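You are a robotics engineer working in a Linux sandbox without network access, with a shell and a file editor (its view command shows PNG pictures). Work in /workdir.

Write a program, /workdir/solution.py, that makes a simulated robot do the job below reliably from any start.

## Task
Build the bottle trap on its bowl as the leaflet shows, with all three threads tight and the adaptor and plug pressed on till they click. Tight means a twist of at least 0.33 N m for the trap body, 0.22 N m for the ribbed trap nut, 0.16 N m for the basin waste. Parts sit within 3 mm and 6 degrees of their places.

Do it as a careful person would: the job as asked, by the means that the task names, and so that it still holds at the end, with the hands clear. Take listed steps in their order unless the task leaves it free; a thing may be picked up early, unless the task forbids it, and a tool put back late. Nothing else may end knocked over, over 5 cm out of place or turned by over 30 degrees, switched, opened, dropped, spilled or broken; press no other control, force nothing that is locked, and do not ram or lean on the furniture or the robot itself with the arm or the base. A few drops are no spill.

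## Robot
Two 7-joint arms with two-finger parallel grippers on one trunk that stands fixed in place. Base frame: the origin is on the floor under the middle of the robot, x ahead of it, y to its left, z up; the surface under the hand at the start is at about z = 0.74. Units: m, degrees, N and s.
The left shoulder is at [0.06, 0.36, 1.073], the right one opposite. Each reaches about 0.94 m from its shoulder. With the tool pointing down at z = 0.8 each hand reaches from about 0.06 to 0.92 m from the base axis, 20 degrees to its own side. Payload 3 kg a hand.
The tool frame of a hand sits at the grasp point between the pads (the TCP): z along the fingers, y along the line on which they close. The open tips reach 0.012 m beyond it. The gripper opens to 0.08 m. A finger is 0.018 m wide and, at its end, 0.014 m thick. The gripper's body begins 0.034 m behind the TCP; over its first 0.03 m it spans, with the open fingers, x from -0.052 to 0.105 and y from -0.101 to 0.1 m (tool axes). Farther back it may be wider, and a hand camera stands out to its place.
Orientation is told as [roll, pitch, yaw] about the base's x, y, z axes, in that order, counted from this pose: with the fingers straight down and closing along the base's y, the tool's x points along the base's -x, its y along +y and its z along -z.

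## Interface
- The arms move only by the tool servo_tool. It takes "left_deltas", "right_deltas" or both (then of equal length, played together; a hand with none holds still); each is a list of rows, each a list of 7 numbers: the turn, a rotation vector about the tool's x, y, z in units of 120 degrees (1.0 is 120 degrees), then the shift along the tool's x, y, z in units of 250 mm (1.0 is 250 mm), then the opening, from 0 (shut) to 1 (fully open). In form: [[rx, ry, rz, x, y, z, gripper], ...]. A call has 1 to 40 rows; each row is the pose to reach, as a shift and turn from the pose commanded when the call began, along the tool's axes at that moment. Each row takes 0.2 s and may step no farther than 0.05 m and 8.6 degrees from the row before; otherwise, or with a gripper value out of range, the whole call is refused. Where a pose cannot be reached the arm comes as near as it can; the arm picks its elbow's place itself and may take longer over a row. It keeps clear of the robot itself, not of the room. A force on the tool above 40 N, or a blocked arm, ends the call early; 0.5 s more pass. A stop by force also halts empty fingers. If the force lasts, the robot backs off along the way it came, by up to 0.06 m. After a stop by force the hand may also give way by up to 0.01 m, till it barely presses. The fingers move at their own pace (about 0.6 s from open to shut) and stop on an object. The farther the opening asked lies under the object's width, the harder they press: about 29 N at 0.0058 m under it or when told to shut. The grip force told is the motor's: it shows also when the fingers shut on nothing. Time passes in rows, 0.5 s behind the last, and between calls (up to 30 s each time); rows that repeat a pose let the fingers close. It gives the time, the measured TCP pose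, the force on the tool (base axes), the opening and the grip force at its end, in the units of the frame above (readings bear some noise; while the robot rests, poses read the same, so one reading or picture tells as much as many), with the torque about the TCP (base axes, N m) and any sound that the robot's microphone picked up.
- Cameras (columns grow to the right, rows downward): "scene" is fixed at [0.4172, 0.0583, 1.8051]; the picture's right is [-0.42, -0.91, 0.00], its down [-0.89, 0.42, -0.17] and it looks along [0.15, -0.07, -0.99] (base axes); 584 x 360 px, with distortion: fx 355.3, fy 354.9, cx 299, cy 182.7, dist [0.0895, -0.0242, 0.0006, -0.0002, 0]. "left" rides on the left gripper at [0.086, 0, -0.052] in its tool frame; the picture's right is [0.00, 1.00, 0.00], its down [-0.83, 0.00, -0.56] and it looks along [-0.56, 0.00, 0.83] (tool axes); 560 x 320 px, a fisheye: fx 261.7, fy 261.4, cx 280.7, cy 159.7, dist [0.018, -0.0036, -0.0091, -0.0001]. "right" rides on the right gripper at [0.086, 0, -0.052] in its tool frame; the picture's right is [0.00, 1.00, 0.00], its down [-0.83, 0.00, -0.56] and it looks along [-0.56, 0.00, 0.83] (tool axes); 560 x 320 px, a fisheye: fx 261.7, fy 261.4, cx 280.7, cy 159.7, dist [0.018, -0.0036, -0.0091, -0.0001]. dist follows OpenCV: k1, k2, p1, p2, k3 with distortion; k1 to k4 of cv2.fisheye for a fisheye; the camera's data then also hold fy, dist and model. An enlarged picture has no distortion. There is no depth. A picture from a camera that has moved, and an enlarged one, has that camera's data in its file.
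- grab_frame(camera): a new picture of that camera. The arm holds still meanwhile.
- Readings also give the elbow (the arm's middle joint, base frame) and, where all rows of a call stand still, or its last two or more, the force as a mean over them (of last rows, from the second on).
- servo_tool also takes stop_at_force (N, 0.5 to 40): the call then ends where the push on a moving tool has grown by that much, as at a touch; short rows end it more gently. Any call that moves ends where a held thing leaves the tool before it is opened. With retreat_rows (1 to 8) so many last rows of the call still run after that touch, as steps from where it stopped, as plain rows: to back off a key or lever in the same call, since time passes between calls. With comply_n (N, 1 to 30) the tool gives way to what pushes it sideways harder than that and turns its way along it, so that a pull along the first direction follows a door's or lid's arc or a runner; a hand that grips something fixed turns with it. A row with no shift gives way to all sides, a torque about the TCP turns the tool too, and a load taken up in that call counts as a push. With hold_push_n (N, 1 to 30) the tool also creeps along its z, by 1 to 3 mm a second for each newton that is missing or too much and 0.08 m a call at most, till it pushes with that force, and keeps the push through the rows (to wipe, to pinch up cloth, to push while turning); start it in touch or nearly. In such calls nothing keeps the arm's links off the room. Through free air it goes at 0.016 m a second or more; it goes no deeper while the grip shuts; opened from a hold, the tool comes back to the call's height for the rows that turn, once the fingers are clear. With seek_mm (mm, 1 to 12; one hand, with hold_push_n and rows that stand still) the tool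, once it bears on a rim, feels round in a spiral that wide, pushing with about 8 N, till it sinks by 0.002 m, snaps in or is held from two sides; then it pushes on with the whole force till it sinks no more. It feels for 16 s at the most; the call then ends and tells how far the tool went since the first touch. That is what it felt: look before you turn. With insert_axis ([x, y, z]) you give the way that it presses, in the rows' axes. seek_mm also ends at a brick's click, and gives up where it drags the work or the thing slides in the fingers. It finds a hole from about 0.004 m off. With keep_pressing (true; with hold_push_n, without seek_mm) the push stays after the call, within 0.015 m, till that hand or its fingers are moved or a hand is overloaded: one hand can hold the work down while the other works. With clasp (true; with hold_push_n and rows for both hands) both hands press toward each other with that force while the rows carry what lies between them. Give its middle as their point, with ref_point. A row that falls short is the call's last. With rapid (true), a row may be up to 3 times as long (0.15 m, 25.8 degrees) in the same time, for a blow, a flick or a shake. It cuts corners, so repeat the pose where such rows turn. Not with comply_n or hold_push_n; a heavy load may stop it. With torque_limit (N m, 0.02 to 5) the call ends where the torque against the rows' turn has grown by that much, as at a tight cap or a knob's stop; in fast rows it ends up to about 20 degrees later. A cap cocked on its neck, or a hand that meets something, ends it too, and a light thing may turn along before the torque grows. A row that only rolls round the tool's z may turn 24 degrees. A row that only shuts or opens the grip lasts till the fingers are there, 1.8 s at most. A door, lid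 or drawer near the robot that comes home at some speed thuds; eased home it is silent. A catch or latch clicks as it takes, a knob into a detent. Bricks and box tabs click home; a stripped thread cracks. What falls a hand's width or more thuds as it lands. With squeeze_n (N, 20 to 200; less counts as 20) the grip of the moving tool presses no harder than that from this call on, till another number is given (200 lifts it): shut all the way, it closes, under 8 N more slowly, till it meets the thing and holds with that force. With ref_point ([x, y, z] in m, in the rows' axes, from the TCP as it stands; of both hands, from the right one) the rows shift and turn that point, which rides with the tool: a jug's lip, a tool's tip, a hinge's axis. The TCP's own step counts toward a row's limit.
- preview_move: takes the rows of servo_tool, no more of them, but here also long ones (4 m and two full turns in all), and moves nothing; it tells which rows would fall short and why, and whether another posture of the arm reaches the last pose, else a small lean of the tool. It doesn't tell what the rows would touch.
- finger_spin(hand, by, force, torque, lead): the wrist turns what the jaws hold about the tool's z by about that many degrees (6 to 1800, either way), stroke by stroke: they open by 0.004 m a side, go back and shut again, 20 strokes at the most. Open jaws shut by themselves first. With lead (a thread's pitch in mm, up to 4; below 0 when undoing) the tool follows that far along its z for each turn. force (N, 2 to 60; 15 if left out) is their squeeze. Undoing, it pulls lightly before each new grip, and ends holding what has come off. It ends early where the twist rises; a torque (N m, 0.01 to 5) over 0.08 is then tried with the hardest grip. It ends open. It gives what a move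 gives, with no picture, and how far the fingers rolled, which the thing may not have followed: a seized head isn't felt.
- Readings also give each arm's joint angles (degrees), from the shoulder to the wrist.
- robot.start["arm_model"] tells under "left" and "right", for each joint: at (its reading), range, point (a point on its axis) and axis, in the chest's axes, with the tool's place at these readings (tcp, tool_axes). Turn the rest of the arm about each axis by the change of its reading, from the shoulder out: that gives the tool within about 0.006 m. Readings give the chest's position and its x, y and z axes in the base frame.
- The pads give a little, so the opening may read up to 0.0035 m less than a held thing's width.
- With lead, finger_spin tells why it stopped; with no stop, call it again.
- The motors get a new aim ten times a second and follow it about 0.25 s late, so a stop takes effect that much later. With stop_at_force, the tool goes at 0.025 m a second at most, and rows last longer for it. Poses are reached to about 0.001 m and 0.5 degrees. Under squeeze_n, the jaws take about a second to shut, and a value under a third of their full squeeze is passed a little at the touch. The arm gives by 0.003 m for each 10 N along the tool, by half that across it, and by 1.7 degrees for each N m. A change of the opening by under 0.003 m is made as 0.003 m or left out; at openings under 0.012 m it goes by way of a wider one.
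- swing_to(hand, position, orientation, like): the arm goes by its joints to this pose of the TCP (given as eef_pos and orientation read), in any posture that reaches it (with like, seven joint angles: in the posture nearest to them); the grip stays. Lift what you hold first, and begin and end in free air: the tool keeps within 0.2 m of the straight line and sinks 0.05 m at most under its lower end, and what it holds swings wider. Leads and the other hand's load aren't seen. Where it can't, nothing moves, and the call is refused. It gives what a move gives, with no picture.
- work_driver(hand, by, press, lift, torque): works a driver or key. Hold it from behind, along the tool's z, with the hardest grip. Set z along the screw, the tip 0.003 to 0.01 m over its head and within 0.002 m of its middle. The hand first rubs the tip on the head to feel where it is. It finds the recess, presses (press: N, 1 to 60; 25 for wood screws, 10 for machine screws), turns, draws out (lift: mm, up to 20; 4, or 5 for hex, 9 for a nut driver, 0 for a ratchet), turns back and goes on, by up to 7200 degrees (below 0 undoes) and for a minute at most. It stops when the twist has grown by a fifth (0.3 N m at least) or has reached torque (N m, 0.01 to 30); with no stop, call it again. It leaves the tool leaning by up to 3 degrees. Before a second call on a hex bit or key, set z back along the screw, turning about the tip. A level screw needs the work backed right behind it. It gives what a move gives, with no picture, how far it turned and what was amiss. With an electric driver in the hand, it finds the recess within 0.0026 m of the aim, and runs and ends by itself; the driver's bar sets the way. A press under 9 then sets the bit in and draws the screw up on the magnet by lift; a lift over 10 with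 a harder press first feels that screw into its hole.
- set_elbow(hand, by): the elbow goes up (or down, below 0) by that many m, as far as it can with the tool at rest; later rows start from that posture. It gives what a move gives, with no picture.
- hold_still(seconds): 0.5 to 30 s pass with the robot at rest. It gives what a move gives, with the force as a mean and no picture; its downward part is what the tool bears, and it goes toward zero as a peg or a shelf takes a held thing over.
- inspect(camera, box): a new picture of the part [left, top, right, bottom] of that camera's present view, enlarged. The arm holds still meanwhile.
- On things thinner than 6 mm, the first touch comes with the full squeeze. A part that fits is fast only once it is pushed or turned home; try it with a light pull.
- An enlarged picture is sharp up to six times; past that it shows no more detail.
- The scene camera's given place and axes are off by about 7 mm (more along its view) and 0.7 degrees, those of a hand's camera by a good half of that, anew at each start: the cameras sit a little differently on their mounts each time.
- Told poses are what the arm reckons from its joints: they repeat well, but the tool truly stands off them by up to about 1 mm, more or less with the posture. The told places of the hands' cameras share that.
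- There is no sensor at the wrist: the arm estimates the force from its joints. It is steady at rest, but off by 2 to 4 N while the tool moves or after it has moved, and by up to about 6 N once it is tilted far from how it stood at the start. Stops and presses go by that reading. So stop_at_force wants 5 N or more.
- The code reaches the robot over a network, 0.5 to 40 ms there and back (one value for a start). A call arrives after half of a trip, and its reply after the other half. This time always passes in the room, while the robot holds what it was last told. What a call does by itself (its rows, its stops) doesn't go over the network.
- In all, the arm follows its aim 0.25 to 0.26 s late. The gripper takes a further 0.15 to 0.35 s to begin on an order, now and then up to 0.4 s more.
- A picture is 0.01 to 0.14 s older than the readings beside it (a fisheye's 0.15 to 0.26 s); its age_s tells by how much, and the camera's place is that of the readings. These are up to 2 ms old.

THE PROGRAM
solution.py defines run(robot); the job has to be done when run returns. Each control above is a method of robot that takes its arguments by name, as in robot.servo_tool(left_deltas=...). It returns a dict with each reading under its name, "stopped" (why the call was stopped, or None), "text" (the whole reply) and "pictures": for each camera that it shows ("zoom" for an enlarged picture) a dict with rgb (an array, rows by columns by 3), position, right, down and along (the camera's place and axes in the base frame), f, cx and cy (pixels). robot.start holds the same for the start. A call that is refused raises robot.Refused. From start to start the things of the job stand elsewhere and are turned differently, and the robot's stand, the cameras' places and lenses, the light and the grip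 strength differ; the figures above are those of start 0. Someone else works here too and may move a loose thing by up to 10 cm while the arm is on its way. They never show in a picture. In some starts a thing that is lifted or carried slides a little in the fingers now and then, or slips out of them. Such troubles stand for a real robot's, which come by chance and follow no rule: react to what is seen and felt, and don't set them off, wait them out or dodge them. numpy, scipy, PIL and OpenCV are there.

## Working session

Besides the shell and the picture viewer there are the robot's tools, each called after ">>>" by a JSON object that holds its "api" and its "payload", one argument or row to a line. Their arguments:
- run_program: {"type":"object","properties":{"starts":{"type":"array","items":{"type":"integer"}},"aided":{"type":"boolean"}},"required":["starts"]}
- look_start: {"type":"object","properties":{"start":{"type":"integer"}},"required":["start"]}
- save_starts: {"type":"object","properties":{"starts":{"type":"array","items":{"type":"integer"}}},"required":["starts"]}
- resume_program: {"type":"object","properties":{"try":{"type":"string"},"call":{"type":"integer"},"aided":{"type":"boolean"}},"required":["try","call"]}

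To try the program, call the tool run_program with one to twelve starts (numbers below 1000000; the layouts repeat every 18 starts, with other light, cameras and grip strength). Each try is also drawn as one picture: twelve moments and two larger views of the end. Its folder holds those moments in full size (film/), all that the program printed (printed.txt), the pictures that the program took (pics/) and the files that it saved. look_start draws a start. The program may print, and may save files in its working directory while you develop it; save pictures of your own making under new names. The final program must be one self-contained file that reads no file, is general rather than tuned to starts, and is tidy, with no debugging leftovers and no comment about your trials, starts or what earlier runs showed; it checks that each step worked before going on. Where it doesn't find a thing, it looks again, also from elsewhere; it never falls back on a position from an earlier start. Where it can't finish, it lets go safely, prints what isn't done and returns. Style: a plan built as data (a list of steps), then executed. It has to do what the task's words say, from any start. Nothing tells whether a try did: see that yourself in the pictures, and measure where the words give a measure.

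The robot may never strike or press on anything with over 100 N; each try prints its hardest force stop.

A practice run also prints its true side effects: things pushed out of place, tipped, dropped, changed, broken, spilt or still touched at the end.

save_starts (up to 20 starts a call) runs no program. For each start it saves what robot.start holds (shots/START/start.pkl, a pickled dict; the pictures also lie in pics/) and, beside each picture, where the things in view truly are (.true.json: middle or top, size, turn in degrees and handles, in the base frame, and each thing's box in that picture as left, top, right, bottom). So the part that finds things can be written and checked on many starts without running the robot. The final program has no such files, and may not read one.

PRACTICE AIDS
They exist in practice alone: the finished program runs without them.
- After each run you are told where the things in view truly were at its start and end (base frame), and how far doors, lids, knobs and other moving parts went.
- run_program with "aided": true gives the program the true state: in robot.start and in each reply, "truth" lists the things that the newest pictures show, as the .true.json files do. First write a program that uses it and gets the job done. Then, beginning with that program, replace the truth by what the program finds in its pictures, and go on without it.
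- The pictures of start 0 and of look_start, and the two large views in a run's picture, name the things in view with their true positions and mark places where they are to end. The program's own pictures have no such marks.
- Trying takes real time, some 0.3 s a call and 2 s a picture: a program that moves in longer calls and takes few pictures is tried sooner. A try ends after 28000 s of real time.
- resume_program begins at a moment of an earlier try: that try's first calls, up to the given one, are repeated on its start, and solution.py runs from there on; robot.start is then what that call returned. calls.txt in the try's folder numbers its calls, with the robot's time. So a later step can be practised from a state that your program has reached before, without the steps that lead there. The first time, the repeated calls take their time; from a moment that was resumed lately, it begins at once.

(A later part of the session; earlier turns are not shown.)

```bash
cd /workdir && cat src/g_plan.py src/b_parts.py
```

```text
# ---------------------------------------------------------------- the plan (heights in mm above the bowl's foot)

@dataclass(frozen=True)
class Survey:
    name = None

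    def __str__(self):
        return "find the board and the parts"

    def do(self, fitter):
        fitter.survey()


@dataclass(frozen=True)
class Clear:
    """Move the parts that the growing trap would wall in, and those that its outlet would sweep away:
    it passes within radius of the bowl's axis, above height."""
    radius: float
    height: float
    name = None

    def __str__(self):
        return "make room round the bowl"

    def in_the_way(self, fitter):
        foresight = fitter.foresight()
        bench = foresight.bench
        for step in [step for step in PLAN if isinstance(step, Put)]:
            points = apply(inverse(bench.board), bench.skin(step.name)) / MM
            swept = np.any((length(points[:, :2]) < self.radius) & (points[:, 2] > self.height))
            if swept or not foresight.can_take(step.name):
                yield step.name
            bench.poses[step.name] = bench.seat("bowl", step.height) @ turn("z", -90)

    def do(self, fitter):
        for name in PARTS:
            if name not in fitter.bench.poses:
                fitter.search(name)
        for name in list(self.in_the_way(fitter)):
            fitter.put_aside(fitter.pick(name))


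@dataclass(frozen=True)
class Put:
    """Set a part onto another, with its foot at height; it may slide the last mm of fall by itself.
    A part that isn't round points bearing degrees left of ahead."""
    name: str
    onto: str
    height: float
    fall: float = 3.5
    bearing: float = 0

    def __str__(self):
        return f"put the {PARTS[self.name].title} onto the {PARTS[self.onto].title}"

    def seat(self, bench):
        return bench.seat(self.onto, self.height) @ turn("z", self.bearing)

    def sits(self, bench):
        pose, above = bench.poses[self.name], bench.height(self.name) - self.height
        aside = min(length((pose - bench.poses[under])[:2, 3]) for under in (self.onto, "bowl"))
        return above < 3.5 and tilt(pose) < 7 and aside < 3.5 * MM

    def place(self, fitter):
        bench, name, ring = fitter.bench, self.name, PARTS[self.name].wall
        if bench.on_trap(bench.poses.get(name, bench.hints.get(name)), 0.02 if name in bench.poses else 0.06):
            with suppress(Mishap):
                fitter.examine(fitter.nearest(bench.board[:3, 3]), name, self.seat(bench))
        if not (bench.on_trap(bench.poses.get(name)) and (ring or self.sits(bench))):
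            arm = fitter.fetch(name, self.seat(bench))
            fitter.set_down(arm, self.seat(bench), self.fall * MM, self.onto)
            fitter.examine(arm, name, self.seat(bench))
        if ring and not self.sits(bench):
            fitter.examine(fitter.settle(name, self.seat(bench)), name, self.seat(bench))
        if not self.sits(bench):
            raise Mishap(f"the {PARTS[name].title} does not sit right")

    def do(self, fitter):
        self.place(fitter)
        fitter.bench.mount(self.name, self.height)


@dataclass(frozen=True)
class Prove:
    """The ends of a part look alike, but only its top grips what goes onto it. So if it has toppled, make that
    trial: with a grip, hold the part at band to get the two apart again; with none, turn it over."""
    name: str
    trial: Put
    band: tuple

    def __str__(self):
        return f"make sure that the {PARTS[self.name].title} is the right way up"

    def do(self, fitter):
        bench, name = fitter.bench, self.name
        if name not in bench.toppled:
            return
        self.trial.place(fitter)
        gripped = bench.height(self.trial.name) > self.trial.height - 6
        if gripped:
            fitter.steady(name, self.band)
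        arm = fitter.pick(self.trial.name)
        fitter.put_aside(arm)
        fitter.park(arm)
        fitter.free_hands()
        fitter.examine(arm, name, bench.poses[name])
        if not gripped:
            arm = fitter.pick(name)
            arm.load.pose = arm.load.pose @ PARTS[name].shape.flip
            fitter.hand_over(arm)
            raise Mishap(f"the {PARTS[name].title} was upside down")


@dataclass(frozen=True)
class Screw:
    """Turn a part down to height, then take it at band and tighten it to torque (N m) and a margin for the reading.
    The other hand holds the part that is named in against."""
    name: str
    height: float
    torque: float
    band: tuple
    against: str = None

    def __str__(self):
        return f"screw the {PARTS[self.name].title} tight"

    def do(self, fitter):
        bench, name, part = fitter.bench, self.name, PARTS[self.name]
        if self.against:
            fitter.steady(self.against, (21, 9))
        for margin in (0.08, 0.08, 0.08, 0.06, 0.04):
            arm, grip = fitter.stand_over(name, bench.poses[name], fitter.free_arms(), all_round(part.top))
            fitter.examine(arm, name, bench.poses[name])
            fitter.straddle(arm, name, bench.poses[name], grip)
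            snug = "twist" in arm.spin(by=1500, force=15, torque=1.25 * self.torque + 0.02, lead=2.5)["text"]
            arm.rise(0.05)
            fitter.examine(arm, name, bench.poses[name])
            if not snug or bench.height(name) > self.height + 2.5:
                continue
            pose = bench.poses[name]
            grips = all_round(self.band) if part.shape.round else [Grip(self.band, side * pose[:3, 1]) for side in (1, -1)]
            arm, grip = fitter.stand_over(name, pose, [arm], grips)
            fitter.straddle(arm, name, pose, grip)
            borne = fitter.tighten(arm, name, grip, self.torque + margin)
            arm.rise(HOVER)
            if borne:
                print(f"The {part.title} is tight at {borne:.2f} N m.")
                bench.mount(name, self.height)
                if self.against:
                    fitter.park(arm)
                    fitter.back_off(fitter.other(arm))
                return
        raise Mishap(f"the {part.title} does not get tight")


@dataclass(frozen=True)
class Press:
    """Push a part down to height till it clicks, with the fingertips that many mm apart."""
    name: str
    height: float
    opening: float

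    def __str__(self):
        return f"press the {PARTS[self.name].title} on till it clicks"

    def do(self, fitter):
        bench, name = fitter.bench, self.name
        arm, grip = fitter.stand_over(name, bench.poses[name], fitter.arms, all_round(PARTS[name].top))
        fitter.examine(arm, name, bench.poses[name])
        depth = (bench.height(name) - self.height + 22) * MM
        if "snap" in fitter.push(arm, name, bench.poses[name], grip, self.opening * MM, depth, 33)["text"]:
            bench.clicked.add(name)
        fitter.examine(arm, name, bench.poses[name])
        if name not in bench.clicked or bench.height(name) > self.height + 2.5:
            raise Mishap(f"the {PARTS[name].title} did not click home")
        bench.mount(name, self.height)


PLAN = [
    Survey(),
    Clear(radius=80, height=53),
    Put("seal", onto="bowl", height=40),
    Put("dip", onto="bowl", height=20),
    Put("body", onto="dip", height=50, bearing=103),
    Screw("body", height=44, torque=0.33, band=(27.6, 48)),
    Put("pipe", onto="body", height=68, fall=12),
    Prove("pipe", trial=Put("adaptor", onto="pipe", height=149), band=(16, 66)),
    Put("cone", onto="pipe", height=120),
    Put("slip", onto="pipe", height=125),
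    Put("nut", onto="pipe", height=117, fall=15),
    Screw("nut", height=111, torque=0.22, band=(24.4, 13)),
    Put("adaptor", onto="pipe", height=149),
    Press("adaptor", height=138, opening=36),
    Put("waste", onto="adaptor", height=167),
    Screw("waste", height=160, torque=0.16, band=(29.1, 45), against="adaptor"),
    Put("plug", onto="waste", height=185),
    Press("plug", height=184, opening=0),
]
ATTEMPTS = 8


def run(robot):
    fitter, done, failures = Fitter(robot), [], Counter()
    while len(done) < len(PLAN):
        step = PLAN[len(done)]
        fitter.setbacks = failures[step]
        if failures[step] == ATTEMPTS:
            break
        try:
            fitter.free_hands()
            step.do(fitter)
            done.append(step)
        except Mishap as mishap:
            print(f"While trying to {step}: {mishap}.")
            failures[step] += 1
            if isinstance(mishap, Drop):
                fitter.bench.lose(mishap.name, mishap.pose)
            while done and done[-1].name and done[-1].name not in fitter.bench.stack:
                done.pop()
    fitter.finish()
    for step in PLAN[len(done):]:
        print(f"Not done: {step}.")
    if len(done) == len(PLAN):
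        print("The bottle trap is built.")
# ---------------------------------------------------------------- the kit

TABLE = 0.74
WHITE = (-0.45, -0.4, 0.04), (2, 0.06, 0.5)
GREY = (-1.4, -0.4, 0.06), (0.25, 0.06, 0.5)
BLACK = (-3, -0.4, -0.1), (-0.4, 0.15, 0.6)
CHROME = (-0.9, -0.4, 0.05), (2, 0.06, 0.6)
BLUE = (-1.5, -1.5, 0.35), (1, -0.15, 2)
RED = (-1.5, 0.25, -0.4), (1, 2, 0.4)


@dataclass(frozen=True)
class Part:
    """tint bounds its lightness, redness and blueness against the board. top and foot are the bands
    (radius, height in mm) that the jaws take from either end; a ring is pinched at the radius wall.
    A part with no foot band looks the same either way up."""
    title: str
    tint: tuple
    shape: Shape
    top: tuple = None
    foot: tuple = None
    wall: float = None


PARTS = {
    "bowl": Part("bowl", WHITE, Shape(Lathe((21.5, 12), (27, 12.5), (27, 39.4), (24, 39.4), (24, 51), (21.5, 51)))),
    "cone": Part("cone seal", BLUE, Shape(Lathe((17.4, 0), (19, 0), (20, 5.1), (16.5, 5.1), (16.5, 0.9))), wall=16.6),
    "slip": Part("slip ring", RED, Shape(Lathe((17.1, 0), (19.9, 0), (19.9, 3.7), (17, 3.7), (16.1, 1.3))),
                 top=(20, 3.5), wall=16.6),
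    "adaptor": Part("adaptor", BLACK, Shape(Lathe(
        (16.3, 0), (21, 0), (21, 21.5), (24.4, 21.5), (24.4, 35.1), (20, 35.1), (20, 21.7), (12.9, 21.7), (12.9, 18.1),
        (16.3, 18.1))), top=(24.4, 28), foot=(21, 6)),
    "seal": Part("bowl seal", BLACK, Shape(Lathe((24.3, 0.2), (28, 0.2), (28, 2.5), (24.3, 2.5))), wall=24.5),
    "pipe": Part("inlet pipe", WHITE, Shape(Lathe((13.9, 0), (16.1, 0), (16.1, 87.1), (13.9, 87.1))), top=(16, 73)),
    "body": Part("trap body", WHITE, Shape(
        Lathe((25.5, 0), (28.4, 0), (28.4, 14.1), (27.6, 14.1), (27.6, 52), (20, 60), (20, 75.9), (17.3, 75.9),
              (17.3, 59.2), (25.5, 51)),
        Lathe((14, 22), (16.6, 22), (16.6, 42), (19.3, 42), (19.3, 56), (15.7, 56), (15.7, 44.3), (14, 44.3),
              place=shift(0, 0, 0.035) @ turn("y", 90))), top=(20, 70), foot=(28.4, 1)),
    "dip": Part("dip tube", GREY, Shape(Lathe(
        (10.6, 0), (13, 0), (13, 32), (23.5, 32), (23.5, 33.8), (16, 33.8), (16, 47.5), (12.5, 47.5), (12.5, 34.4),
        (10.6, 34.4))), top=(16, 46.5), foot=(13, 8)),
    "waste": Part("basin waste", CHROME, Shape(Lathe(
        (17.6, 0), (20.2, 0), (20.2, 45.7), (29.1, 45.7), (29.1, 47.1), (19, 47.1), (17.6, 44.1))),
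        top=(29.1, 45), foot=(20.2, 8)),
    "nut": Part("trap nut", WHITE, Shape(Lathe(
        (20.9, 0), (24.5, 0), (24.5, 18.7), (16.2, 18.7), (16.2, 17), (20.9, 17))), top=(24.4, 15), foot=(24.4, 4)),
    "plug": Part("plug", CHROME, Shape(Lathe(
        (0, 0), (6.3, 0), (6.3, 23.8), (26, 23.8), (26, 30.9), (23.5, 33.5), (0, 33.5))), top=(26, 32), foot=(6.3, 8)),
}

# The board's origin is the foot of its bowl. Each ring is laid out on a peg.
BOARD = Shape(Box((-183, -430, -12), (113, 430, 0)), Box((-183, 423, 0), (113, 430, 9)),
              Box((-183, -430, 0), (113, -423, 9)), Box((-50, 325, 0), (-10, 365, 27)))
PEGS = [Lathe((0, 0), (base, 0), (base, 9), (boss, 9), (boss, 12.4), (0, 12.4), place=shift(x * MM, y * MM, 0))
        for x, y, base, boss in ((-110, 250, 25.8, 22.4), (-110, -150, 17.8, 15), (60, 150, 17.8, 15))]
SOCKET = Lathe((27, 0), (36, 0), (36, 10), (27, 10))
LEAFLET = Box((-8, -218, 0), (8, 218, 315), place=turn("y", 30))
```

```bash
cd /workdir && cat src/c_vision.py
```

```text
# ---------------------------------------------------------------- seeing

def gradient(layers, blur):
    """Each pixel's slope in whichever layer is the steepest there."""
    layers = cv2.GaussianBlur(layers, (0, 0), blur)
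    slopes = np.stack([cv2.Sobel(layers, -1, 1, 0), cv2.Sobel(layers, -1, 0, 1)], -1)
    return np.take_along_axis(slopes, length(slopes).argmax(2)[..., None, None], 2)[:, :, 0]


class Picture:
    """A hand camera's picture, kept as distances to the nearest edge of each direction."""
    DIRECTIONS = 12

    def __init__(self, data, camera):
        self.camera, self.rgb = camera, data["rgb"]
        self.told = np.eye(4)
        self.told[:3] = np.c_[data["right"], data["down"], data["along"], data["position"]]
        self.focus, self.centre, self.fisheye = float(data["f"]), (float(data["cx"]), float(data["cy"])), data.get("dist")
        self.size = self.rgb.shape[1::-1]
        self.tints = cv2.blur(np.log(self.rgb + np.float32(5)) @ np.float32([[0.33, 1, 0], [0.33, -1, -1], [0.33, 0, 1]]), (3, 3))
        light = np.sqrt(self.rgb + np.float32(10)) @ np.float32([[0.33, 0.6], [0.33, 0], [0.33, -0.6]])
        fine, broad = (gradient(light, blur * (1 if self.fisheye is None else 0.6)) for blur in (1.2, 3.5))
        floor = max(0.3, 3 * np.percentile(length(fine), 30))
        crisp = length(fine) - length(broad) > floor / 2
        dx, dy = np.moveaxis(np.int16(200 * fine), 2, 0).copy()
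        self.edge = crisp & (cv2.Canny(dx, dy, 200 * floor, 320 * floor, L2gradient=True) > 0)
        self.direction = np.arctan2(dy, dx) / np.pi * self.DIRECTIONS
        self.distance = self.distances(self.edge)

    def distances(self, edge):
        layers, half = np.full((self.DIRECTIONS, *edge.shape), 255, np.uint8), self.DIRECTIONS / 2
        for k, layer in enumerate(layers):
            alike = edge & (np.abs((self.direction - k + half) % self.DIRECTIONS - half) < 1.2)
            layer[1:-1, 1:-1] = 4 * np.minimum(cv2.distanceTransform(np.uint8(~alike), cv2.DIST_L2, 3), 63)[1:-1, 1:-1]
        return layers

    def only(self, part, wood):
        """The picture with just the edges that border on the part's colour."""
        picture, coloured = copy(self), np.uint8(self.coloured(part, self.tints, wood))
        picture.distance = self.distances(self.edge & (cv2.dilate(coloured, np.ones((7, 7))) > 0))
        return picture

    @property
    def pose(self):
        return self.told @ twist(self.camera.error)

    def project(self, points, offsets=None):
        """Columns and rows of these points; with offsets, one set for each."""
        pose = self.pose
        local = np.float32(pose[:3, :3].T @ (np.atleast_2d(points) - pose[:3, 3]).T)
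        if offsets is not None:
            local = local[:, None] + np.float32(offsets @ pose[:3, :3]).T[..., None]
        if self.fisheye is None:
            gain = self.focus / np.maximum(local[2], MM)
        else:
            aside = np.hypot(local[0], local[1]) + 1e-9
            angle = np.arctan2(aside, local[2])
            gain = self.focus * angle * np.polyval([*self.fisheye[::-1], 1], angle ** 2) / aside
        return local[0] * gain + self.centre[0], local[1] * gain + self.centre[1]

    def pixels(self, points):
        return np.stack(self.project(points), -1)

    def read(self, layers, u, v, layer=0):
        """The values of a stack of layers at these columns and rows."""
        u, v = (np.clip(x + 0.5, 0, size - 1).astype(np.int32) for x, size in zip((u, v), self.size))
        return layers.take((layer * self.size[1] + v) * self.size[0] + u)

    def shows(self, points, margin=0.0):
        pixels, margin = self.pixels(points), 2 + margin * self.scale(points)[..., None]
        return ((pixels > margin) & (pixels < np.subtract(self.size, 1) - margin)).all(-1)

    def scale(self, points):
        """Pixels to a metre at these points."""
        return self.focus / length(points - self.pose[:3, 3])

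    def normals(self, points, directions):
        """The picture's directions across these edges, and the layers that hold such edges."""
        normals = unit(self.pixels(points + 0.2 * MM * directions) - self.pixels(points))[:, ::-1] * (1, -1)
        angles = np.arctan2(normals[:, 1], normals[:, 0])
        return normals, np.int32(np.round(angles / np.pi * self.DIRECTIONS) % self.DIRECTIONS)

    def likeness(self, shape, pose, offsets, slack):
        """For each offset of the pose, the share of the shape's edges that the picture has too."""
        points, directions = shape.sketch(apply(inverse(pose), self.pose[:3, 3]))
        points, directions = apply(pose, points), directions @ pose[:3, :3].T
        gaps = self.read(self.distance, *self.project(points, offsets), self.normals(points, directions)[1])
        limit = min(250, int(4 + 4 * slack * self.scale(pose[:3, 3])))
        return 1 - np.minimum(gaps, limit).mean(1) / limit

    def colours(self, points):
        """The lightness, redness and blueness at those of the points that are in view, else all over."""
        u, v = self.pixels(points)[self.shows(points)].round().astype(int).T
        return self.tints[v, u] if len(u) > 5 else self.tints[::8, ::8].reshape(-1, 3)

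    def coloured(self, part, tints, wood):
        """Which of these tints, taken against the wood's, are like the part's."""
        tints = tints - np.median(self.colours(wood), 0)
        return ((part.tint[0] < tints) & (tints < part.tint[1])).all(-1)

    def pairs(self, shape, pose, covers, reach):
        """The shape's edge points in view, their normals, and the nearest edge pixel across each."""
        eye = self.pose[:3, 3]
        points, directions = shape.edges(apply(inverse(pose), eye))
        points, directions = apply(pose, points), directions @ pose[:3, :3].T
        seen = self.shows(points)
        for other, place in covers:
            seen[seen] = ~other.hides(apply(inverse(place), points[seen]), apply(inverse(place), eye))
        points, (normals, layers) = points[seen], self.normals(points[seen], directions[seen])
        steps = np.arange(0, 1.5 + reach * self.scale(pose[:3, 3]), 0.5)
        probes = np.round(self.pixels(points)[:, None] + normals[:, None] * np.c_[steps, -steps].reshape(-1, 1))
        hits = self.read(self.distance, probes[..., 0], probes[..., 1], layers[:, None]) == 0
        return points, normals, probes[np.arange(len(points)), hits.argmax(1)], hits.any(1)


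@dataclass
class Camera:
    """How far a hand camera sits from its told place, as a twist in its own axes."""
    error: np.ndarray


def firmness(shifts, turns, frame=np.eye(4)):
    """How hard a fit holds on to a pose that may be off by so many mm along, and degrees about, the frame's axes."""
    axes = np.kron(np.eye(2), frame[:3, :3])
    return axes * np.r_[np.full(3, shifts) * MM, np.radians(np.full(3, turns))] ** -2.0 @ axes.T


def fit(shape, pose, pictures, stiffness, covers=(), reaches=(2.5, 1.6, 1.0, 0.7)):
    """Move the shape till its edges lie on those of the pictures; gives the share that does, and the pose."""
    change, share = np.zeros(6), 0.0
    for reach in np.multiply(reaches, MM):
        middle = apply(pose, shape.middle)
        slopes, misses, count = [], [], 0
        for picture in pictures:
            points, normals, targets, matched = picture.pairs(shape, pose, covers, reach)
            count += len(points)
            points, normals, targets = points[matched], normals[matched], targets[matched]
            pixels, scale = picture.pixels(points), picture.scale(middle)
            pull = np.stack([((picture.pixels(points + 0.2 * MM * axis) - pixels) * normals).sum(1)
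                             for axis in np.eye(3)], 1) / (0.2 * MM * scale)
            slopes.append(np.c_[pull, np.cross(points - middle, pull)])
            misses.append(((targets - pixels) * normals).sum(1) / scale)
        slopes, misses = np.vstack(slopes), np.concatenate(misses)
        if len(misses) < 20:
            return 0.0, pose
        step = np.zeros(6)
        for _ in range(5):
            weights = (1 + ((misses - slopes @ step) / (0.6 * reach)) ** 2) ** -2 / MM ** 2
            step = np.linalg.solve(slopes.T * weights @ slopes + stiffness, slopes.T @ (weights * misses) - stiffness @ change)
        change += step
        pose = about(middle, twist(step)) @ pose
        share = (np.abs(misses - slopes @ step) < 0.7 * reach).sum() / count
    return share, pose


def level(reach, step):
    """Level offsets of up to reach."""
    return lattice(*[span(-reach, reach, step)] * 2, [0])


def slide(shape, poses, picture, offsets, slack):
    """Each pose moved by the offset at which it best matches the picture, with that match."""
    scores = [picture.likeness(shape, pose, offsets, slack) for pose in poses]
    return [(score.max(), shift(*offsets[score.argmax()]) @ pose, picture) for score, pose in zip(scores, poses)]


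def sound(shape, pose, picture, pictures, depth, step):
    """The pose moved along one picture's line of sight to where it best matches all of them."""
    sight = unit(apply(pose, shape.middle) - picture.pose[:3, 3])
    offsets = (span(-depth, depth, step)[:, None, None] * sight + level(step / 2, step / 2)).reshape(-1, 3)
    scores = sum(other.likeness(shape, pose, offsets, step) for other in pictures)
    return shift(*offsets[scores.argmax()]) @ pose


def best_of(matches, count):
    return sorted(matches, key=lambda match: -match[0])[:count]


def depths(shape, pose, picture, reach):
    """The pose moved nearer and farther along the picture's line of sight."""
    sight = unit(apply(pose, shape.middle) - picture.pose[:3, 3])
    return [shift(*depth * sight) @ pose for depth in sorted(span(-reach, reach, 3 * MM), key=abs)]


def match(shape, guesses, picture, covers, offsets, stiffness):
    """The share and pose of the shape's best match in one close picture, from these guesses moved by these offsets.
    Of two matches that are about as good, the one nearer to the first guess wins."""
    starts = [pose for _, pose, _ in best_of(slide(shape, guesses, picture, offsets, 1.5 * MM), 6)]

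    def best(poses):
        return max((fit(shape, pose, [picture], stiffness, covers) for pose in poses),
                   key=lambda found: found[0] - min(0.1, 10 * length((found[1] - guesses[0])[:3, 3])))

    found = best(guesses[:1] + starts)
    return best([found[1], *depths(shape, found[1], picture, 3 * MM)[1:]]) if len(offsets) > 1 else found


def hunt(part, stances, pictures, places, wood, taken):
    """Where a part may be round these places, away from those that are taken: shares and poses, the best first."""
    shape, starts, found = part.shape, [], []
    for place in places:
        views = [picture for picture in pictures if picture.shows(place, 0.02)]
        for picture in sorted(views, key=lambda view: -view.scale(place) * (1 + view.shows(place, 0.07)))[:2]:
            poses = [shift(*place) @ stance for stance in stances]
            starts += best_of(slide(shape, poses, picture, level(0.045, 3 * MM), 3 * MM), 4)
    starts = [start for start in starts if not taken(apply(start[1], shape.middle))]
    for _, pose, picture in best_of(starts, 6 if len(stances) == 1 else 14):
        views = [view for view in pictures if view is picture or view.shows(apply(pose, shape.middle), 0.025)]
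        pose = fit(shape, sound(shape, pose, picture, views, 20 * MM, 2 * MM), views, firmness(8, 10), reaches=(4, 3, 2, 1.5))[1]
        shares = [0.0]
        for view in views:
            share, seen = fit(shape, pose, [view], firmness((1, 1, 0.3), 1), reaches=(2, 1.2, 1.0))
            if share > 0.3 and view.coloured(part, view.colours(apply(seen, shape.skin)), wood).mean() > 0.3:
                shares.append(share)
        shares.sort(reverse=True)
        found.append((np.mean(shares[:2]) if len(views) > 1 else 0.8 * shares[0], pose))
    found = best_of(found, len(found))
    middles = [apply(pose, shape.middle) for _, pose in found]
    return [find for k, find in enumerate(found) if all(length(middles[k] - middle) > 0.02 for middle in middles[:k])]


def find_board(pictures):
    """The share and pose of the board's best match in wide pictures."""
    guesses = [shift(0.63, 0, TABLE + 0.012) @ turn("z", bearing) for bearing in range(-12, 13, 3)]
    starts = [start for picture in pictures
              for start in best_of(slide(BOARD, guesses, picture, level(0.25, 7 * MM), 7 * MM), 2)]
    share, pose = best_of([fit(BOARD, pose, pictures, firmness((20, 20, 0.1), (0.01, 0.01, 3)), reaches=(10, 7, 5, 4))
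                           for _, pose, _ in starts], 1)[0]
    return share, aligned(pose, shift(*pose[:2, 3], TABLE + 0.012))


def find_leaflet(pictures, board):
    """The leaflet's pose behind the board: where its sheet is the palest against what lies round it."""
    sheet = apply(LEAFLET.place, lattice([0], span(-0.2, 0.2, 0.04), span(0.005, 0.15, 0.03)))
    sheet = sheet[(sheet[:, 2] < 0.01) | (np.abs(sheet[:, 1]) > 0.19)]
    around = sheet + np.where(sheet[:, 2:] < 0.01, [-0.015, 0, 0], np.sign(sheet) * [0, 0.02, 0])
    offsets = lattice(span(0.11, 0.3, 0.005), span(-0.3, 0.3, 0.005), [-0.012])
    matches = []
    for bearing in range(-9, 10, 3):
        pose = board @ turn("z", bearing)
        score = sum(sign * picture.read(np.log(picture.rgb[..., 2] + 20.0), *picture.project(apply(pose, points), offsets)).mean(1)
                    for picture in pictures for sign, points in ((1, sheet), (-1, around)))
        matches.append((score.max() / len(pictures), shift(*offsets[score.argmax()]) @ pose))
    return best_of(matches, 1)[0]


def calibrate(camera, sightings, height):
    """Find a camera's mount from where one fixed point seemed to be in its pictures; gives that point."""
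    local = [apply(inverse(picture.pose), point) for picture, point in sightings]

    def misses(unknown):
        error, point = unknown[:6], unknown[6:]
        gaps = [apply(inverse(picture.told @ twist(error)), point) - seen
                for (picture, _), seen in zip(sightings, local)]
        return np.r_[np.ravel(gaps / (np.array([0.3, 0.3, 1.0]) * MM)), (point[2] - height) / MM,
                     error / [6 * MM, 6 * MM, 15 * MM, 0.015, 0.015, 0.015]]

    solution = least_squares(misses, np.r_[camera.error, sightings[0][1]], loss="soft_l1", x_scale=MM).x
    camera.error = solution[:6]
    return solution[6:]
```

```bash
cd /workdir && cat src/d_arms.py; cat dev/tail.py
```

```text
# ---------------------------------------------------------------- the arms

LENS = np.array([0.086, 0, -0.052])
WIDEST = 0.08
HAND = np.vstack([Box(low, high, grain=8).skin for low, high in (
    ((-23, -101, -112), (23, 101, -34)), ((-54, -18, -84), (-23, 18, -46)), ((74, -18, -88), (113, 18, -48)),
    ((23, -18, -104), (85, 18, -72)), ((-40, -100, -160), (40, 100, -112)), ((-50, -50, -260), (50, 50, -112)))])


class Mishap(Exception):
    """Something did not go as meant; the step may try again."""


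class Drop(Mishap):
    def __init__(self, name, pose):
        super().__init__(f"the {PARTS[name].title} slipped out of the fingers")
        self.name, self.pose = name, pose


@lru_cache(maxsize=None)
def fingers(millimetres):
    """The fingers at that opening, in the tool's frame."""
    half = millimetres / 2
    return Shape(*(Box((-width, half, low), (width, half + thick, high), place=turn("z", side))
                   for side in (0, 180)
                   for width, thick, low, high in ((6, 12, 9, 12), (9, 15, -3, 9), (10, 20, -15, -3), (11, 26, -34, -15))))


def gripper(opening):
    return np.vstack([HAND, fingers(round(opening / MM)).skin])


class Linkage:
    """An arm's joints, to tell beforehand which poses it reaches and how easily."""
    SEEDS = np.radians([[0, 20, 0, 120, roll, 50, spin] for roll in (-100, 0, 100) for spin in (-150, -45, 60)])

    def __init__(self, model, chest):
        self.rest, (self.low, self.high) = np.radians(model["at"]), np.radians(model["range"]).T
        self.points, self.axes = apply(chest, np.array(model["point"])), unit(np.array(model["axis"])) @ chest[:3, :3].T
        self.tool = np.eye(4)
        self.tool[:3] = chest[:3] @ np.r_[np.c_[np.transpose(model["tool_axes"]), model["tcp"]], [[0, 0, 0, 1]]]

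    def forward(self, joints):
        """For each posture the tool's pose, and each joint's place and axis."""
        turned, moved = np.tile(np.eye(3), (len(joints), 1, 1)), np.zeros((len(joints), 3))
        places, axes = [], []
        for point, axis, angles in zip(self.points, self.axes, (joints - self.rest).T):
            places.append(moved + turned @ point)
            axes.append(turned @ axis)
            turned = turned @ Rotation.from_rotvec(angles[:, None] * axis).as_matrix()
            moved = places[-1] - turned @ point
        poses = np.tile(np.eye(4), (len(joints), 1, 1))
        poses[:, :3, :3], poses[:, :3, 3] = turned, moved
        return poses @ self.tool, np.stack(places, 1), np.stack(axes, 1)

    def solve(self, goals):
        """For each goal a posture with the elbow up, and its strain: infinite where there is none."""
        joints, goals = np.tile(self.SEEDS, (len(goals), 1)), np.repeat(goals, len(self.SEEDS), 0)
        for left in range(36, 0, -1):
            poses, places, axes = self.forward(joints)
            miss = np.c_[goals[:, :3, 3] - poses[:, :3, 3],
                         0.3 * Rotation.from_matrix(goals[:, :3, :3] @ poses[:, :3, :3].transpose(0, 2, 1)).as_rotvec()]
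            slopes = np.concatenate([np.cross(axes, poses[:, None, :3, 3] - places), 0.3 * axes], 2)
            wish = 0.5 * (np.maximum(self.low + 0.3 - joints, 0) - np.maximum(joints - self.high + 0.3, 0))
            wish[:, 2] -= 0.3 * joints[:, 2]
            wish *= left > 5
            rest = (miss - (wish[:, None] @ slopes)[:, 0])[..., None]
            step = wish + (slopes @ np.linalg.solve(slopes.transpose(0, 2, 1) @ slopes + 2e-4 * np.eye(6), rest))[..., 0]
            joints = np.clip(joints + step / np.maximum(1, np.abs(step).max(1, keepdims=True) / 0.4), self.low, self.high)
        room = np.degrees(np.minimum(joints - self.low, self.high - joints))
        stretch = length(places[:, 5] - places[:, 1])
        strain = (np.maximum(0, 40 - np.delete(room, 3, 1)).sum(1) / 20 + np.maximum(0, stretch - 0.64) / 0.04
                  + np.maximum(0, 0.45 - joints[:, 5]) * 5 + 0.3 * np.abs(joints[:, 4]) + np.abs(joints[:, 2]))
        strain[(length(miss) > MM) | (room.min(1) < 12) | (stretch > 0.712)] = np.inf
        best = strain.reshape(-1, len(self.SEEDS)).argmin(1) + np.arange(0, len(goals), len(self.SEEDS))
        return joints[best], strain[best]


@dataclass
class Load:
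    """A part in the fingers: its pose in the tool's frame, the opening that it leaves, and where it was taken."""
    name: str
    pose: np.ndarray
    width: float
    taken: np.ndarray

    @property
    def pinched(self):
        return self.width < 0.01

    @property
    def opening(self):
        """The opening that lets it go."""
        return 0.012 if self.pinched else self.width + 0.016


class Arm:
    """One arm's controls. pose is the measured pose of its tool, aim the commanded one."""

    def __init__(self, robot, side):
        self.robot, self.side, self.sign = robot, side, 1 if side == "left" else -1
        chest = shift(*robot.start["chest position"])
        chest[:3, :3] = np.transpose(robot.start["chest axes"])
        self.linkage = Linkage(robot.start["arm_model"][side], chest)
        self.camera, self.load, self.engaged = Camera(np.zeros(6)), None, False
        self.home = shift(0.36, 0.56 * self.sign, 1.15) @ turn("z", 30 * self.sign) @ DOWN
        self.read(robot.start)
        self.aim, self.opening = self.pose, min(self.width, WIDEST)

    def read(self, reply):
        self.pose = shift(*reply[f"{self.side}_eef_pos"]) @ turn("xyz", reply[f"{self.side}_orientation"]) @ DOWN
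        self.joints, self.width = np.radians(reply[f"{self.side}_joint angles"]), reply[f"{self.side}_width"]
        self.twist = np.dot(reply[f"{self.side}_torque"], self.pose[:3, 2])
        self.squeeze = reply[f"{self.side}_gripper_force"]

    def call(self, control, **arguments):
        try:
            reply = getattr(self.robot, control)(**arguments)
        except self.robot.Refused as refusal:
            raise Mishap(f"{control} was refused: {refusal}") from None
        if f"{self.side}_eef_pos" in reply:
            self.read(reply)
        return reply

    def check_load(self, reply):
        if self.load and ("left the tool" in reply["text"] or self.width < 0.5 * self.load.width):
            load, self.load = self.load, None
            raise Drop(load.name, self.pose @ load.pose)

    def follow(self, poses, **options):
        """Play these poses as rows; gives the last reply."""
        for first in range(0, len(poses), 40):
            start, batch = self.aim, poses[first:first + 40]
            changes = [untwist(inverse(start) @ pose) for pose in batch]
            rows = [[*np.degrees(change[3:]) / 120, *change[:3] / 0.25, self.opening / WIDEST] for change in changes]
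            reply = self.call("servo_tool", **{f"{self.side}_deltas": np.array(rows).tolist()}, **options)
            self.aim = batch[-1]
            if "on the row's line" in reply["text"]:
                way = unit(batch[-1][:3, 3] - start[:3, 3])
                self.aim = moved_to(self.aim, start[:3, 3] + way * np.dot(self.pose[:3, 3] - start[:3, 3], way))
            elif reply["stopped"] or "out of reach" in reply["text"]:
                self.aim = self.pose
            self.check_load(reply)
            if self.aim is not batch[-1]:
                break
        return reply

    def rows_to(self, goal, step, start=None):
        start = self.aim if start is None else start
        distance, degrees = apart(start, goal)
        count = max(1, int(np.ceil(max(distance / step, degrees / 7))))
        return [between(start, goal, (k + 1) / count) for k in range(count)]

    def glide(self, poses):
        """Go through free air along these rows; tells whether the tool got there."""
        reply = self.follow(poses + poses[-1:])
        if reply["stopped"] and "reach" not in reply["stopped"]:
            raise Mishap(f"the {self.side} arm was stopped: {reply['stopped']}")
        if not near(self.pose, self.aim, MM, 0.7):
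            self.aim = self.pose
        return near(self.pose, poses[-1], 5 * MM, 3)

    def move(self, goal, step=0.03):
        if not self.glide(self.rows_to(goal, step)):
            raise Mishap(f"the {self.side} arm fell short")

    def swing(self, goal, joints):
        orientation = Rotation.from_matrix((goal @ DOWN)[:3, :3]).as_euler("xyz", degrees=True)
        reply = self.call("swing_to", hand=self.side, position=goal[:3, 3].tolist(), orientation=orientation.tolist(),
                          like=np.degrees(joints).tolist())
        self.aim = goal if near(self.pose, goal, MM, 0.7) else self.pose
        self.check_load(reply)

    def feel(self, goal, force=6, step=3 * MM):
        """Go straight toward the goal, slower at the end, till the tool meets that force; gives the reply."""
        last = between(goal, self.aim, min(1, 0.01 / max(apart(goal, self.aim)[0], MM)))
        return self.follow(self.rows_to(last, step) + self.rows_to(goal, min(step, 1.5 * MM), last), stop_at_force=force)

    def rise(self, height):
        self.move(raised(self.aim, height), 0.015)

    def set_jaws(self, opening, squeeze=200):
        if abs(opening - self.opening) > MM:
            self.opening, self.load = min(opening, WIDEST), None
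            self.follow([self.aim] * (2 if opening else 3), squeeze_n=squeeze)

    def spin(self, **arguments):
        reply = self.call("finger_spin", hand=self.side, **arguments)
        self.aim, self.opening = self.pose, min(self.width, WIDEST)
        wound, eased = self.linkage.forward(self.joints * [[1] * 7, [1] * 6 + [0.85]])[0]
        self.move(self.aim @ inverse(wound) @ eased)
        return reply

    def wring(self, torque):
        """Roll on by small steps till the torque's reading has fallen to this and stays there; tells whether it did."""
        for _ in range(30):
            self.follow([self.aim @ turn("z", 0.8)] * 2)
            if self.twist < torque:
                self.call("hold_still", seconds=0.5)
                if self.twist < torque:
                    return True
        return False

    def viewpoint(self, point, distance, yaw, lean, slant):
        """The pose, leaning outward, that has the point that far from the camera and slant degrees off the fingers."""
        x, y, _ = point - self.linkage.points[1]
        return (shift(*point) @ turn("z", np.degrees(np.arctan2(y, x))) @ turn("y", -lean) @ turn("z", yaw) @ DOWN
                @ shift(*(-LENS - distance * turn("y", -slant)[:3, 2])))

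    def look(self, point, radius):
        """An enlarged picture of what lies within that radius of the point."""
        x, y, z = apply(inverse(self.pose @ shift(*LENS) @ turn("y", -34.3)), point)
        lens = self.robot.start["pictures"][self.side]
        size = np.array(lens["rgb"].shape[1::-1])
        centre = unit(np.array([y, -x])) * np.arctan2(np.hypot(x, y), z) * lens["f"] + (lens["cx"], lens["cy"])
        half = np.clip(lens["f"] * np.arctan(radius / length(np.array([x, y, z]))), 47, size[1] / 2 - 1)
        centre = np.clip(centre, half, size - half)
        box = np.r_[centre - half, centre + half].astype(int).tolist()
        return Picture(self.call("inspect", camera=self.side, box=box)["pictures"]["zoom"], self.camera)

    def look_wide(self):
        return Picture(self.call("grab_frame", camera=self.side)["pictures"][self.side], self.camera)
# ---------------------------------------------------------------- development only
import json, pickle, time, traceback
np.set_printoptions(suppress=True, linewidth=200, precision=1)
CFG = json.load(open('/workdir/dev/cfg.json'))
TRUE = dict(bowl='trap bowl', seal='bowl seal', dip='dip tube', body='trap body', pipe='inlet pipe', cone='cone seal', slip='slip ring', nut='ribbed trap nut', adaptor='waste adaptor', waste='basin waste', plug='click plug')
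DEV = dict(calls=0, truth={}, clock=0, t0=time.time(), pics=0, shots=[])
LOG = None
def log(*a):
    global LOG
    LOG = LOG or open('log.txt', 'w'); print(f"[{DEV['calls']} {DEV['clock']:.0f}s]", *a, file=LOG, flush=True)
def versus(name, pose):
    t = DEV['truth'].get(TRUE[name])
    if t is None: return f"at {apply(pose, PARTS[name].shape.middle) * 1e3} tilt {tilt(pose):.0f}"
    mid = apply(pose, PARTS[name].shape.middle + [0.014 * (name == 'body'), 0, 0])
    return f"err {(mid - t['centre']) * 1e3} tilt {tilt(pose):.0f}/{t['tilt']} true {np.array(t['centre']) * 1e3} yaw {t['yaw']} ft {t['foot_top_z']}"
_call = Arm.call
def call(self, control, **k):
    DEV['calls'] += 1
    try: r = _call(self, control, **k)
    except Mishap as m:
        DEV['calls'] -= 1; log('REFUSED', m); raise
    DEV['clock'] = r.get('clock', DEV['clock'])
    for t in r.get('truth', []): DEV['truth'][t['name']] = t
    x = ' | '.join(l for l in r['text'].split('\n') if not l.startswith(('left_', 'right_', 'clock', 'chest', 'left joints', 'right joints')))
    x = x.replace("the force on the tool changed by as much as was asked; the commanded pose now lies on the row's line, as far along as the tool got", 'TOUCH')
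    s = self.side
    if control not in ('inspect', 'grab_frame'):
        log(f"  . {s[0]} {control[:5]}{len(k.get(s + '_deltas', []))} {self.pose[:3, 3] * 1e3} {np.array(r[s + '_orientation'])} w{self.width * 1e3:.1f} g{r[s + '_gripper_force']:.0f} F{np.array(r[s + '_contact_force'])} Tz{self.twist:.2f} q7 {np.degrees(self.joints[6]):.0f} {x[:260]}")
    if control in ('inspect', 'grab_frame') and CFG.get('keep'):
        d = dict(list(r['pictures'].values())[0]); d['rgb'] = cv2.imencode('.png', d['rgb'])[1]
        DEV['shots'].append((DEV['calls'], s, d, self.camera.error.copy(), r.get('truth')))
    return r
Arm.call = call
_match = match
def match(shape, guesses, picture, covers, reach, doubt):
    share, pose = _match(shape, guesses, picture, covers, reach, doubt)
    name = next(n for n, p in PARTS.items() if p.shape is shape)
    DEV['pics'] += 1; tag = f"ov{DEV['pics']:03d}_{name}"
    log(f"{tag} share {share:.2f} moved {(pose - guesses[0])[:3, 3] * 1e3} {versus(name, pose)}")
    im = np.ascontiguousarray(picture.rgb[..., ::-1]); pts, _, _, hit = picture.pairs(shape, pose, covers, 0.5 * MM)
    for u, h in zip(picture.pixels(pts), hit): cv2.circle(im, tuple(np.round(u * 8).astype(int).tolist()), 9, (0, 255, 0) if h else (255, 0, 255), -1, cv2.LINE_AA, 3)
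    cv2.putText(im, f"{tag} {share:.2f}", (5, 22), 0, 0.7, (0, 255, 255), 2); cv2.imwrite(tag + '.jpg', im)
    if CFG.get('keep'):
        names = {id(p.shape): n for n, p in PARTS.items()}
        DEV['shots'].append((DEV['calls'], 'match', tag, picture.told, picture.camera.error.copy(), guesses[:1], [(names.get(id(c)) or round(c.solids[0].low[1] * 2e3), p) for c, p in covers], len(guesses), len(reach), share, pose, DEV['truth'].get(TRUE[name])))
    return share, pose
_hunt = hunt
def hunt(part, stances, *a):
    t = time.process_time(); found = _hunt(part, stances, *a); share, pose = (found + [(0, None)])[0]; name = next(n for n, p in PARTS.items() if p is part)
    log(f"hunt {name} x{len(stances)} {share:.2f} {time.process_time() - t:.0f}s", '' if pose is None else versus(name, pose), [round(f[0], 2) for f in found[1:3]])
    return found
_cal = Scout.calibrate
def cal(self, arm):
    _cal(self, arm); log('calibrated', arm.side, arm.camera.error * [1e3, 1e3, 1e3, 57.3, 57.3, 57.3], versus('bowl', self.bench.board), 'leaflet', self.bench.leaflet[:3, 3] * 1e3, (DEV['truth'].get('bottle trap leaflet') or {}).get('centre'))
Scout.calibrate = cal
_choose = Fitter.choose
def choose(self, name, seat=None, flipping=False, margin=ROOMY):
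    c = _choose(self, name, seat, flipping, margin); log('choose', name, 'seat' * (seat is not None), 'flip' * flipping, 'tight' * (margin < ROOMY), c and (c[0].side, c[1].lean, c[1].pinch, c[1].across.round(2).tolist())); return c
Fitter.choose = choose
class Stop(Exception): pass
def wrap(cls):
    do = cls.do
    def run_step(self, fitter):
        k = PLAN.index(self)
        if DEV.pop('restore', None):
            fitter.bench.__dict__.update(STATE['bench'])
            for arm, (error, aim, opening) in zip(fitter.arms, STATE['arms']): arm.camera.error = error
            exec(CFG.get('patch', ''), globals(), dict(fitter=fitter, bench=fitter.bench, step=self))
        if str(self) == CFG.get('stop'): raise Stop
        number = k + DEV.get('first', 0)
        log(f"=== {number} {self} (try {fitter.setbacks}) real {time.time() - DEV['t0']:.0f}s cpu {time.process_time():.0f}s")
        if not fitter.setbacks:
            start = fitter.arms[0].robot.start
            pickle.dump(dict(step=number, calls=DEV['calls'], truth=DEV['truth'], bench=fitter.bench.__dict__, arms=[(a.camera.error, a.aim, a.opening) for a in fitter.arms],
                             start=dict(arm_model=start['arm_model'], pictures={s: {**start['pictures'][s], 'rgb': np.broadcast_to(np.uint8(0), (320, 560, 1))} for s in ('left', 'right')})), open(f'state{number}.pkl', 'wb'))
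        try:
            if self.name in CFG.get('aside', []) and not fitter.setbacks:
                log('ASIDE', self.name); fitter.put_aside(fitter.pick(self.name))
            if CFG.get('prove'): fitter.bench.toppled.add('pipe')
            do(self, fitter)
        except Mishap as m:
            log('MISHAP', m); DEV['mishaps'] = DEV.get('mishaps', 0) + 1
            if DEV['mishaps'] >= CFG.get('mishaps', 99): print('MISHAP', self, m); raise Stop
            raise
        if self.name: log('done:', versus(self.name, fitter.bench.poses[self.name]))
    cls.do = run_step
PUTS = {s.name: s for s in PLAN if isinstance(s, Put)}
@dataclass(frozen=True)
class Toss:
    part: str
    turn: int
    name = None
    def __str__(self): return f"toss {self.part} {self.turn}"
    def do(self, fitter):
        bench, step, name = fitter.bench, PUTS[self.part], self.part
        seat = bench.seat('bowl', step.height) @ turn('z', step.bearing)
        if name in DEV.setdefault('gone', set()): return
        if self not in DEV.setdefault('tossed', set()) and fitter.setbacks < 3:
            arm = fitter.fetch(name, seat); rows = []
            goal = raised(fitter.placings(arm, name, arm.load.pose, seat, arm.load.opening)[1], 0.06)
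            fitter.park(fitter.other(arm)); arm.glide = lambda r: rows.extend(r) or True
            try: fitter.cruise(arm, goal)
            finally: del arm.glide
            far = [k for k, r in enumerate(rows) if k > 1 and length(((r @ arm.load.pose) - bench.board)[:2, 3]) > 0.075] or [2]
            k = DEV['rng'].choice(far); load = arm.load
            if k > 2: arm.follow(rows[:k - 2])
            arm.opening, arm.load = min(0.08, arm.width + 0.025), None
            arm.follow(rows[k - 2:k + 2]); DEV['tossed'].add(self); DEV['since'] = DEV['calls']
            log('TOSSED', name, (rows[k] @ load.pose)[:3, 3] * 1e3)
            raise Drop(name, arm.pose @ load.pose)
        if fitter.setbacks > 3 or (fitter.setbacks > 2 and name not in bench.poses and DEV['calls'] - DEV.get('since', 0) > 90):
            DEV['gone'].add(name); log('GAVE UP', name, DEV['truth'].get(TRUE[name])); return
        arm = fitter.fetch(name, seat); fitter.put_aside(arm); fitter.look_again(arm, name)
        log('RECOVERED', name, 'tries', fitter.setbacks, 'calls', DEV['calls'] - DEV.get('since', 0))
for cls in (Survey, Clear, Put, Prove, Screw, Press, Toss): wrap(cls)
_run = run
def run(robot):
    global STATE, print
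    if CFG.get('drops'):
        seed = int(abs(robot.start['arm_model']['left']['at'][0]) * 1e4 + robot.start['pictures']['scene']['position'][0] * 1e5)
        DEV['rng'] = np.random.default_rng(seed); names = list(np.random.default_rng(seed + 1).permutation(CFG['drops']))
        PLAN[:] = [Survey()] + [Toss(str(n), k) for k, n in enumerate(names)]; print = lambda *a, **k: __import__("builtins").print(*a, **k) if k else None
    if robot.start['clock'] > 5:
        CFG.update(CFG['resume'][min(CFG['resume'], key=lambda k: abs(float(k) - robot.start['clock']))])
        STATE = pickle.load(open('/workdir/runs/' + CFG['state'], 'rb')); del PLAN[:STATE['step']]
        robot.start.update(STATE['start']); DEV.update(restore=True, first=STATE['step'], calls=STATE['calls'], truth=STATE['truth'])
    for t in robot.start.get('truth', []): DEV['truth'][t['name']] = t
    try: _run(robot)
    except Stop: print('stopped early')
    except Exception: log(traceback.format_exc()); print(traceback.format_exc()[-900:])
    log(f"END real {time.time() - DEV['t0']:.0f}s cpu {time.process_time():.0f}s")
    if CFG.get('keep'): pickle.dump(DEV['shots'], open('shots.pkl', 'wb'))
```

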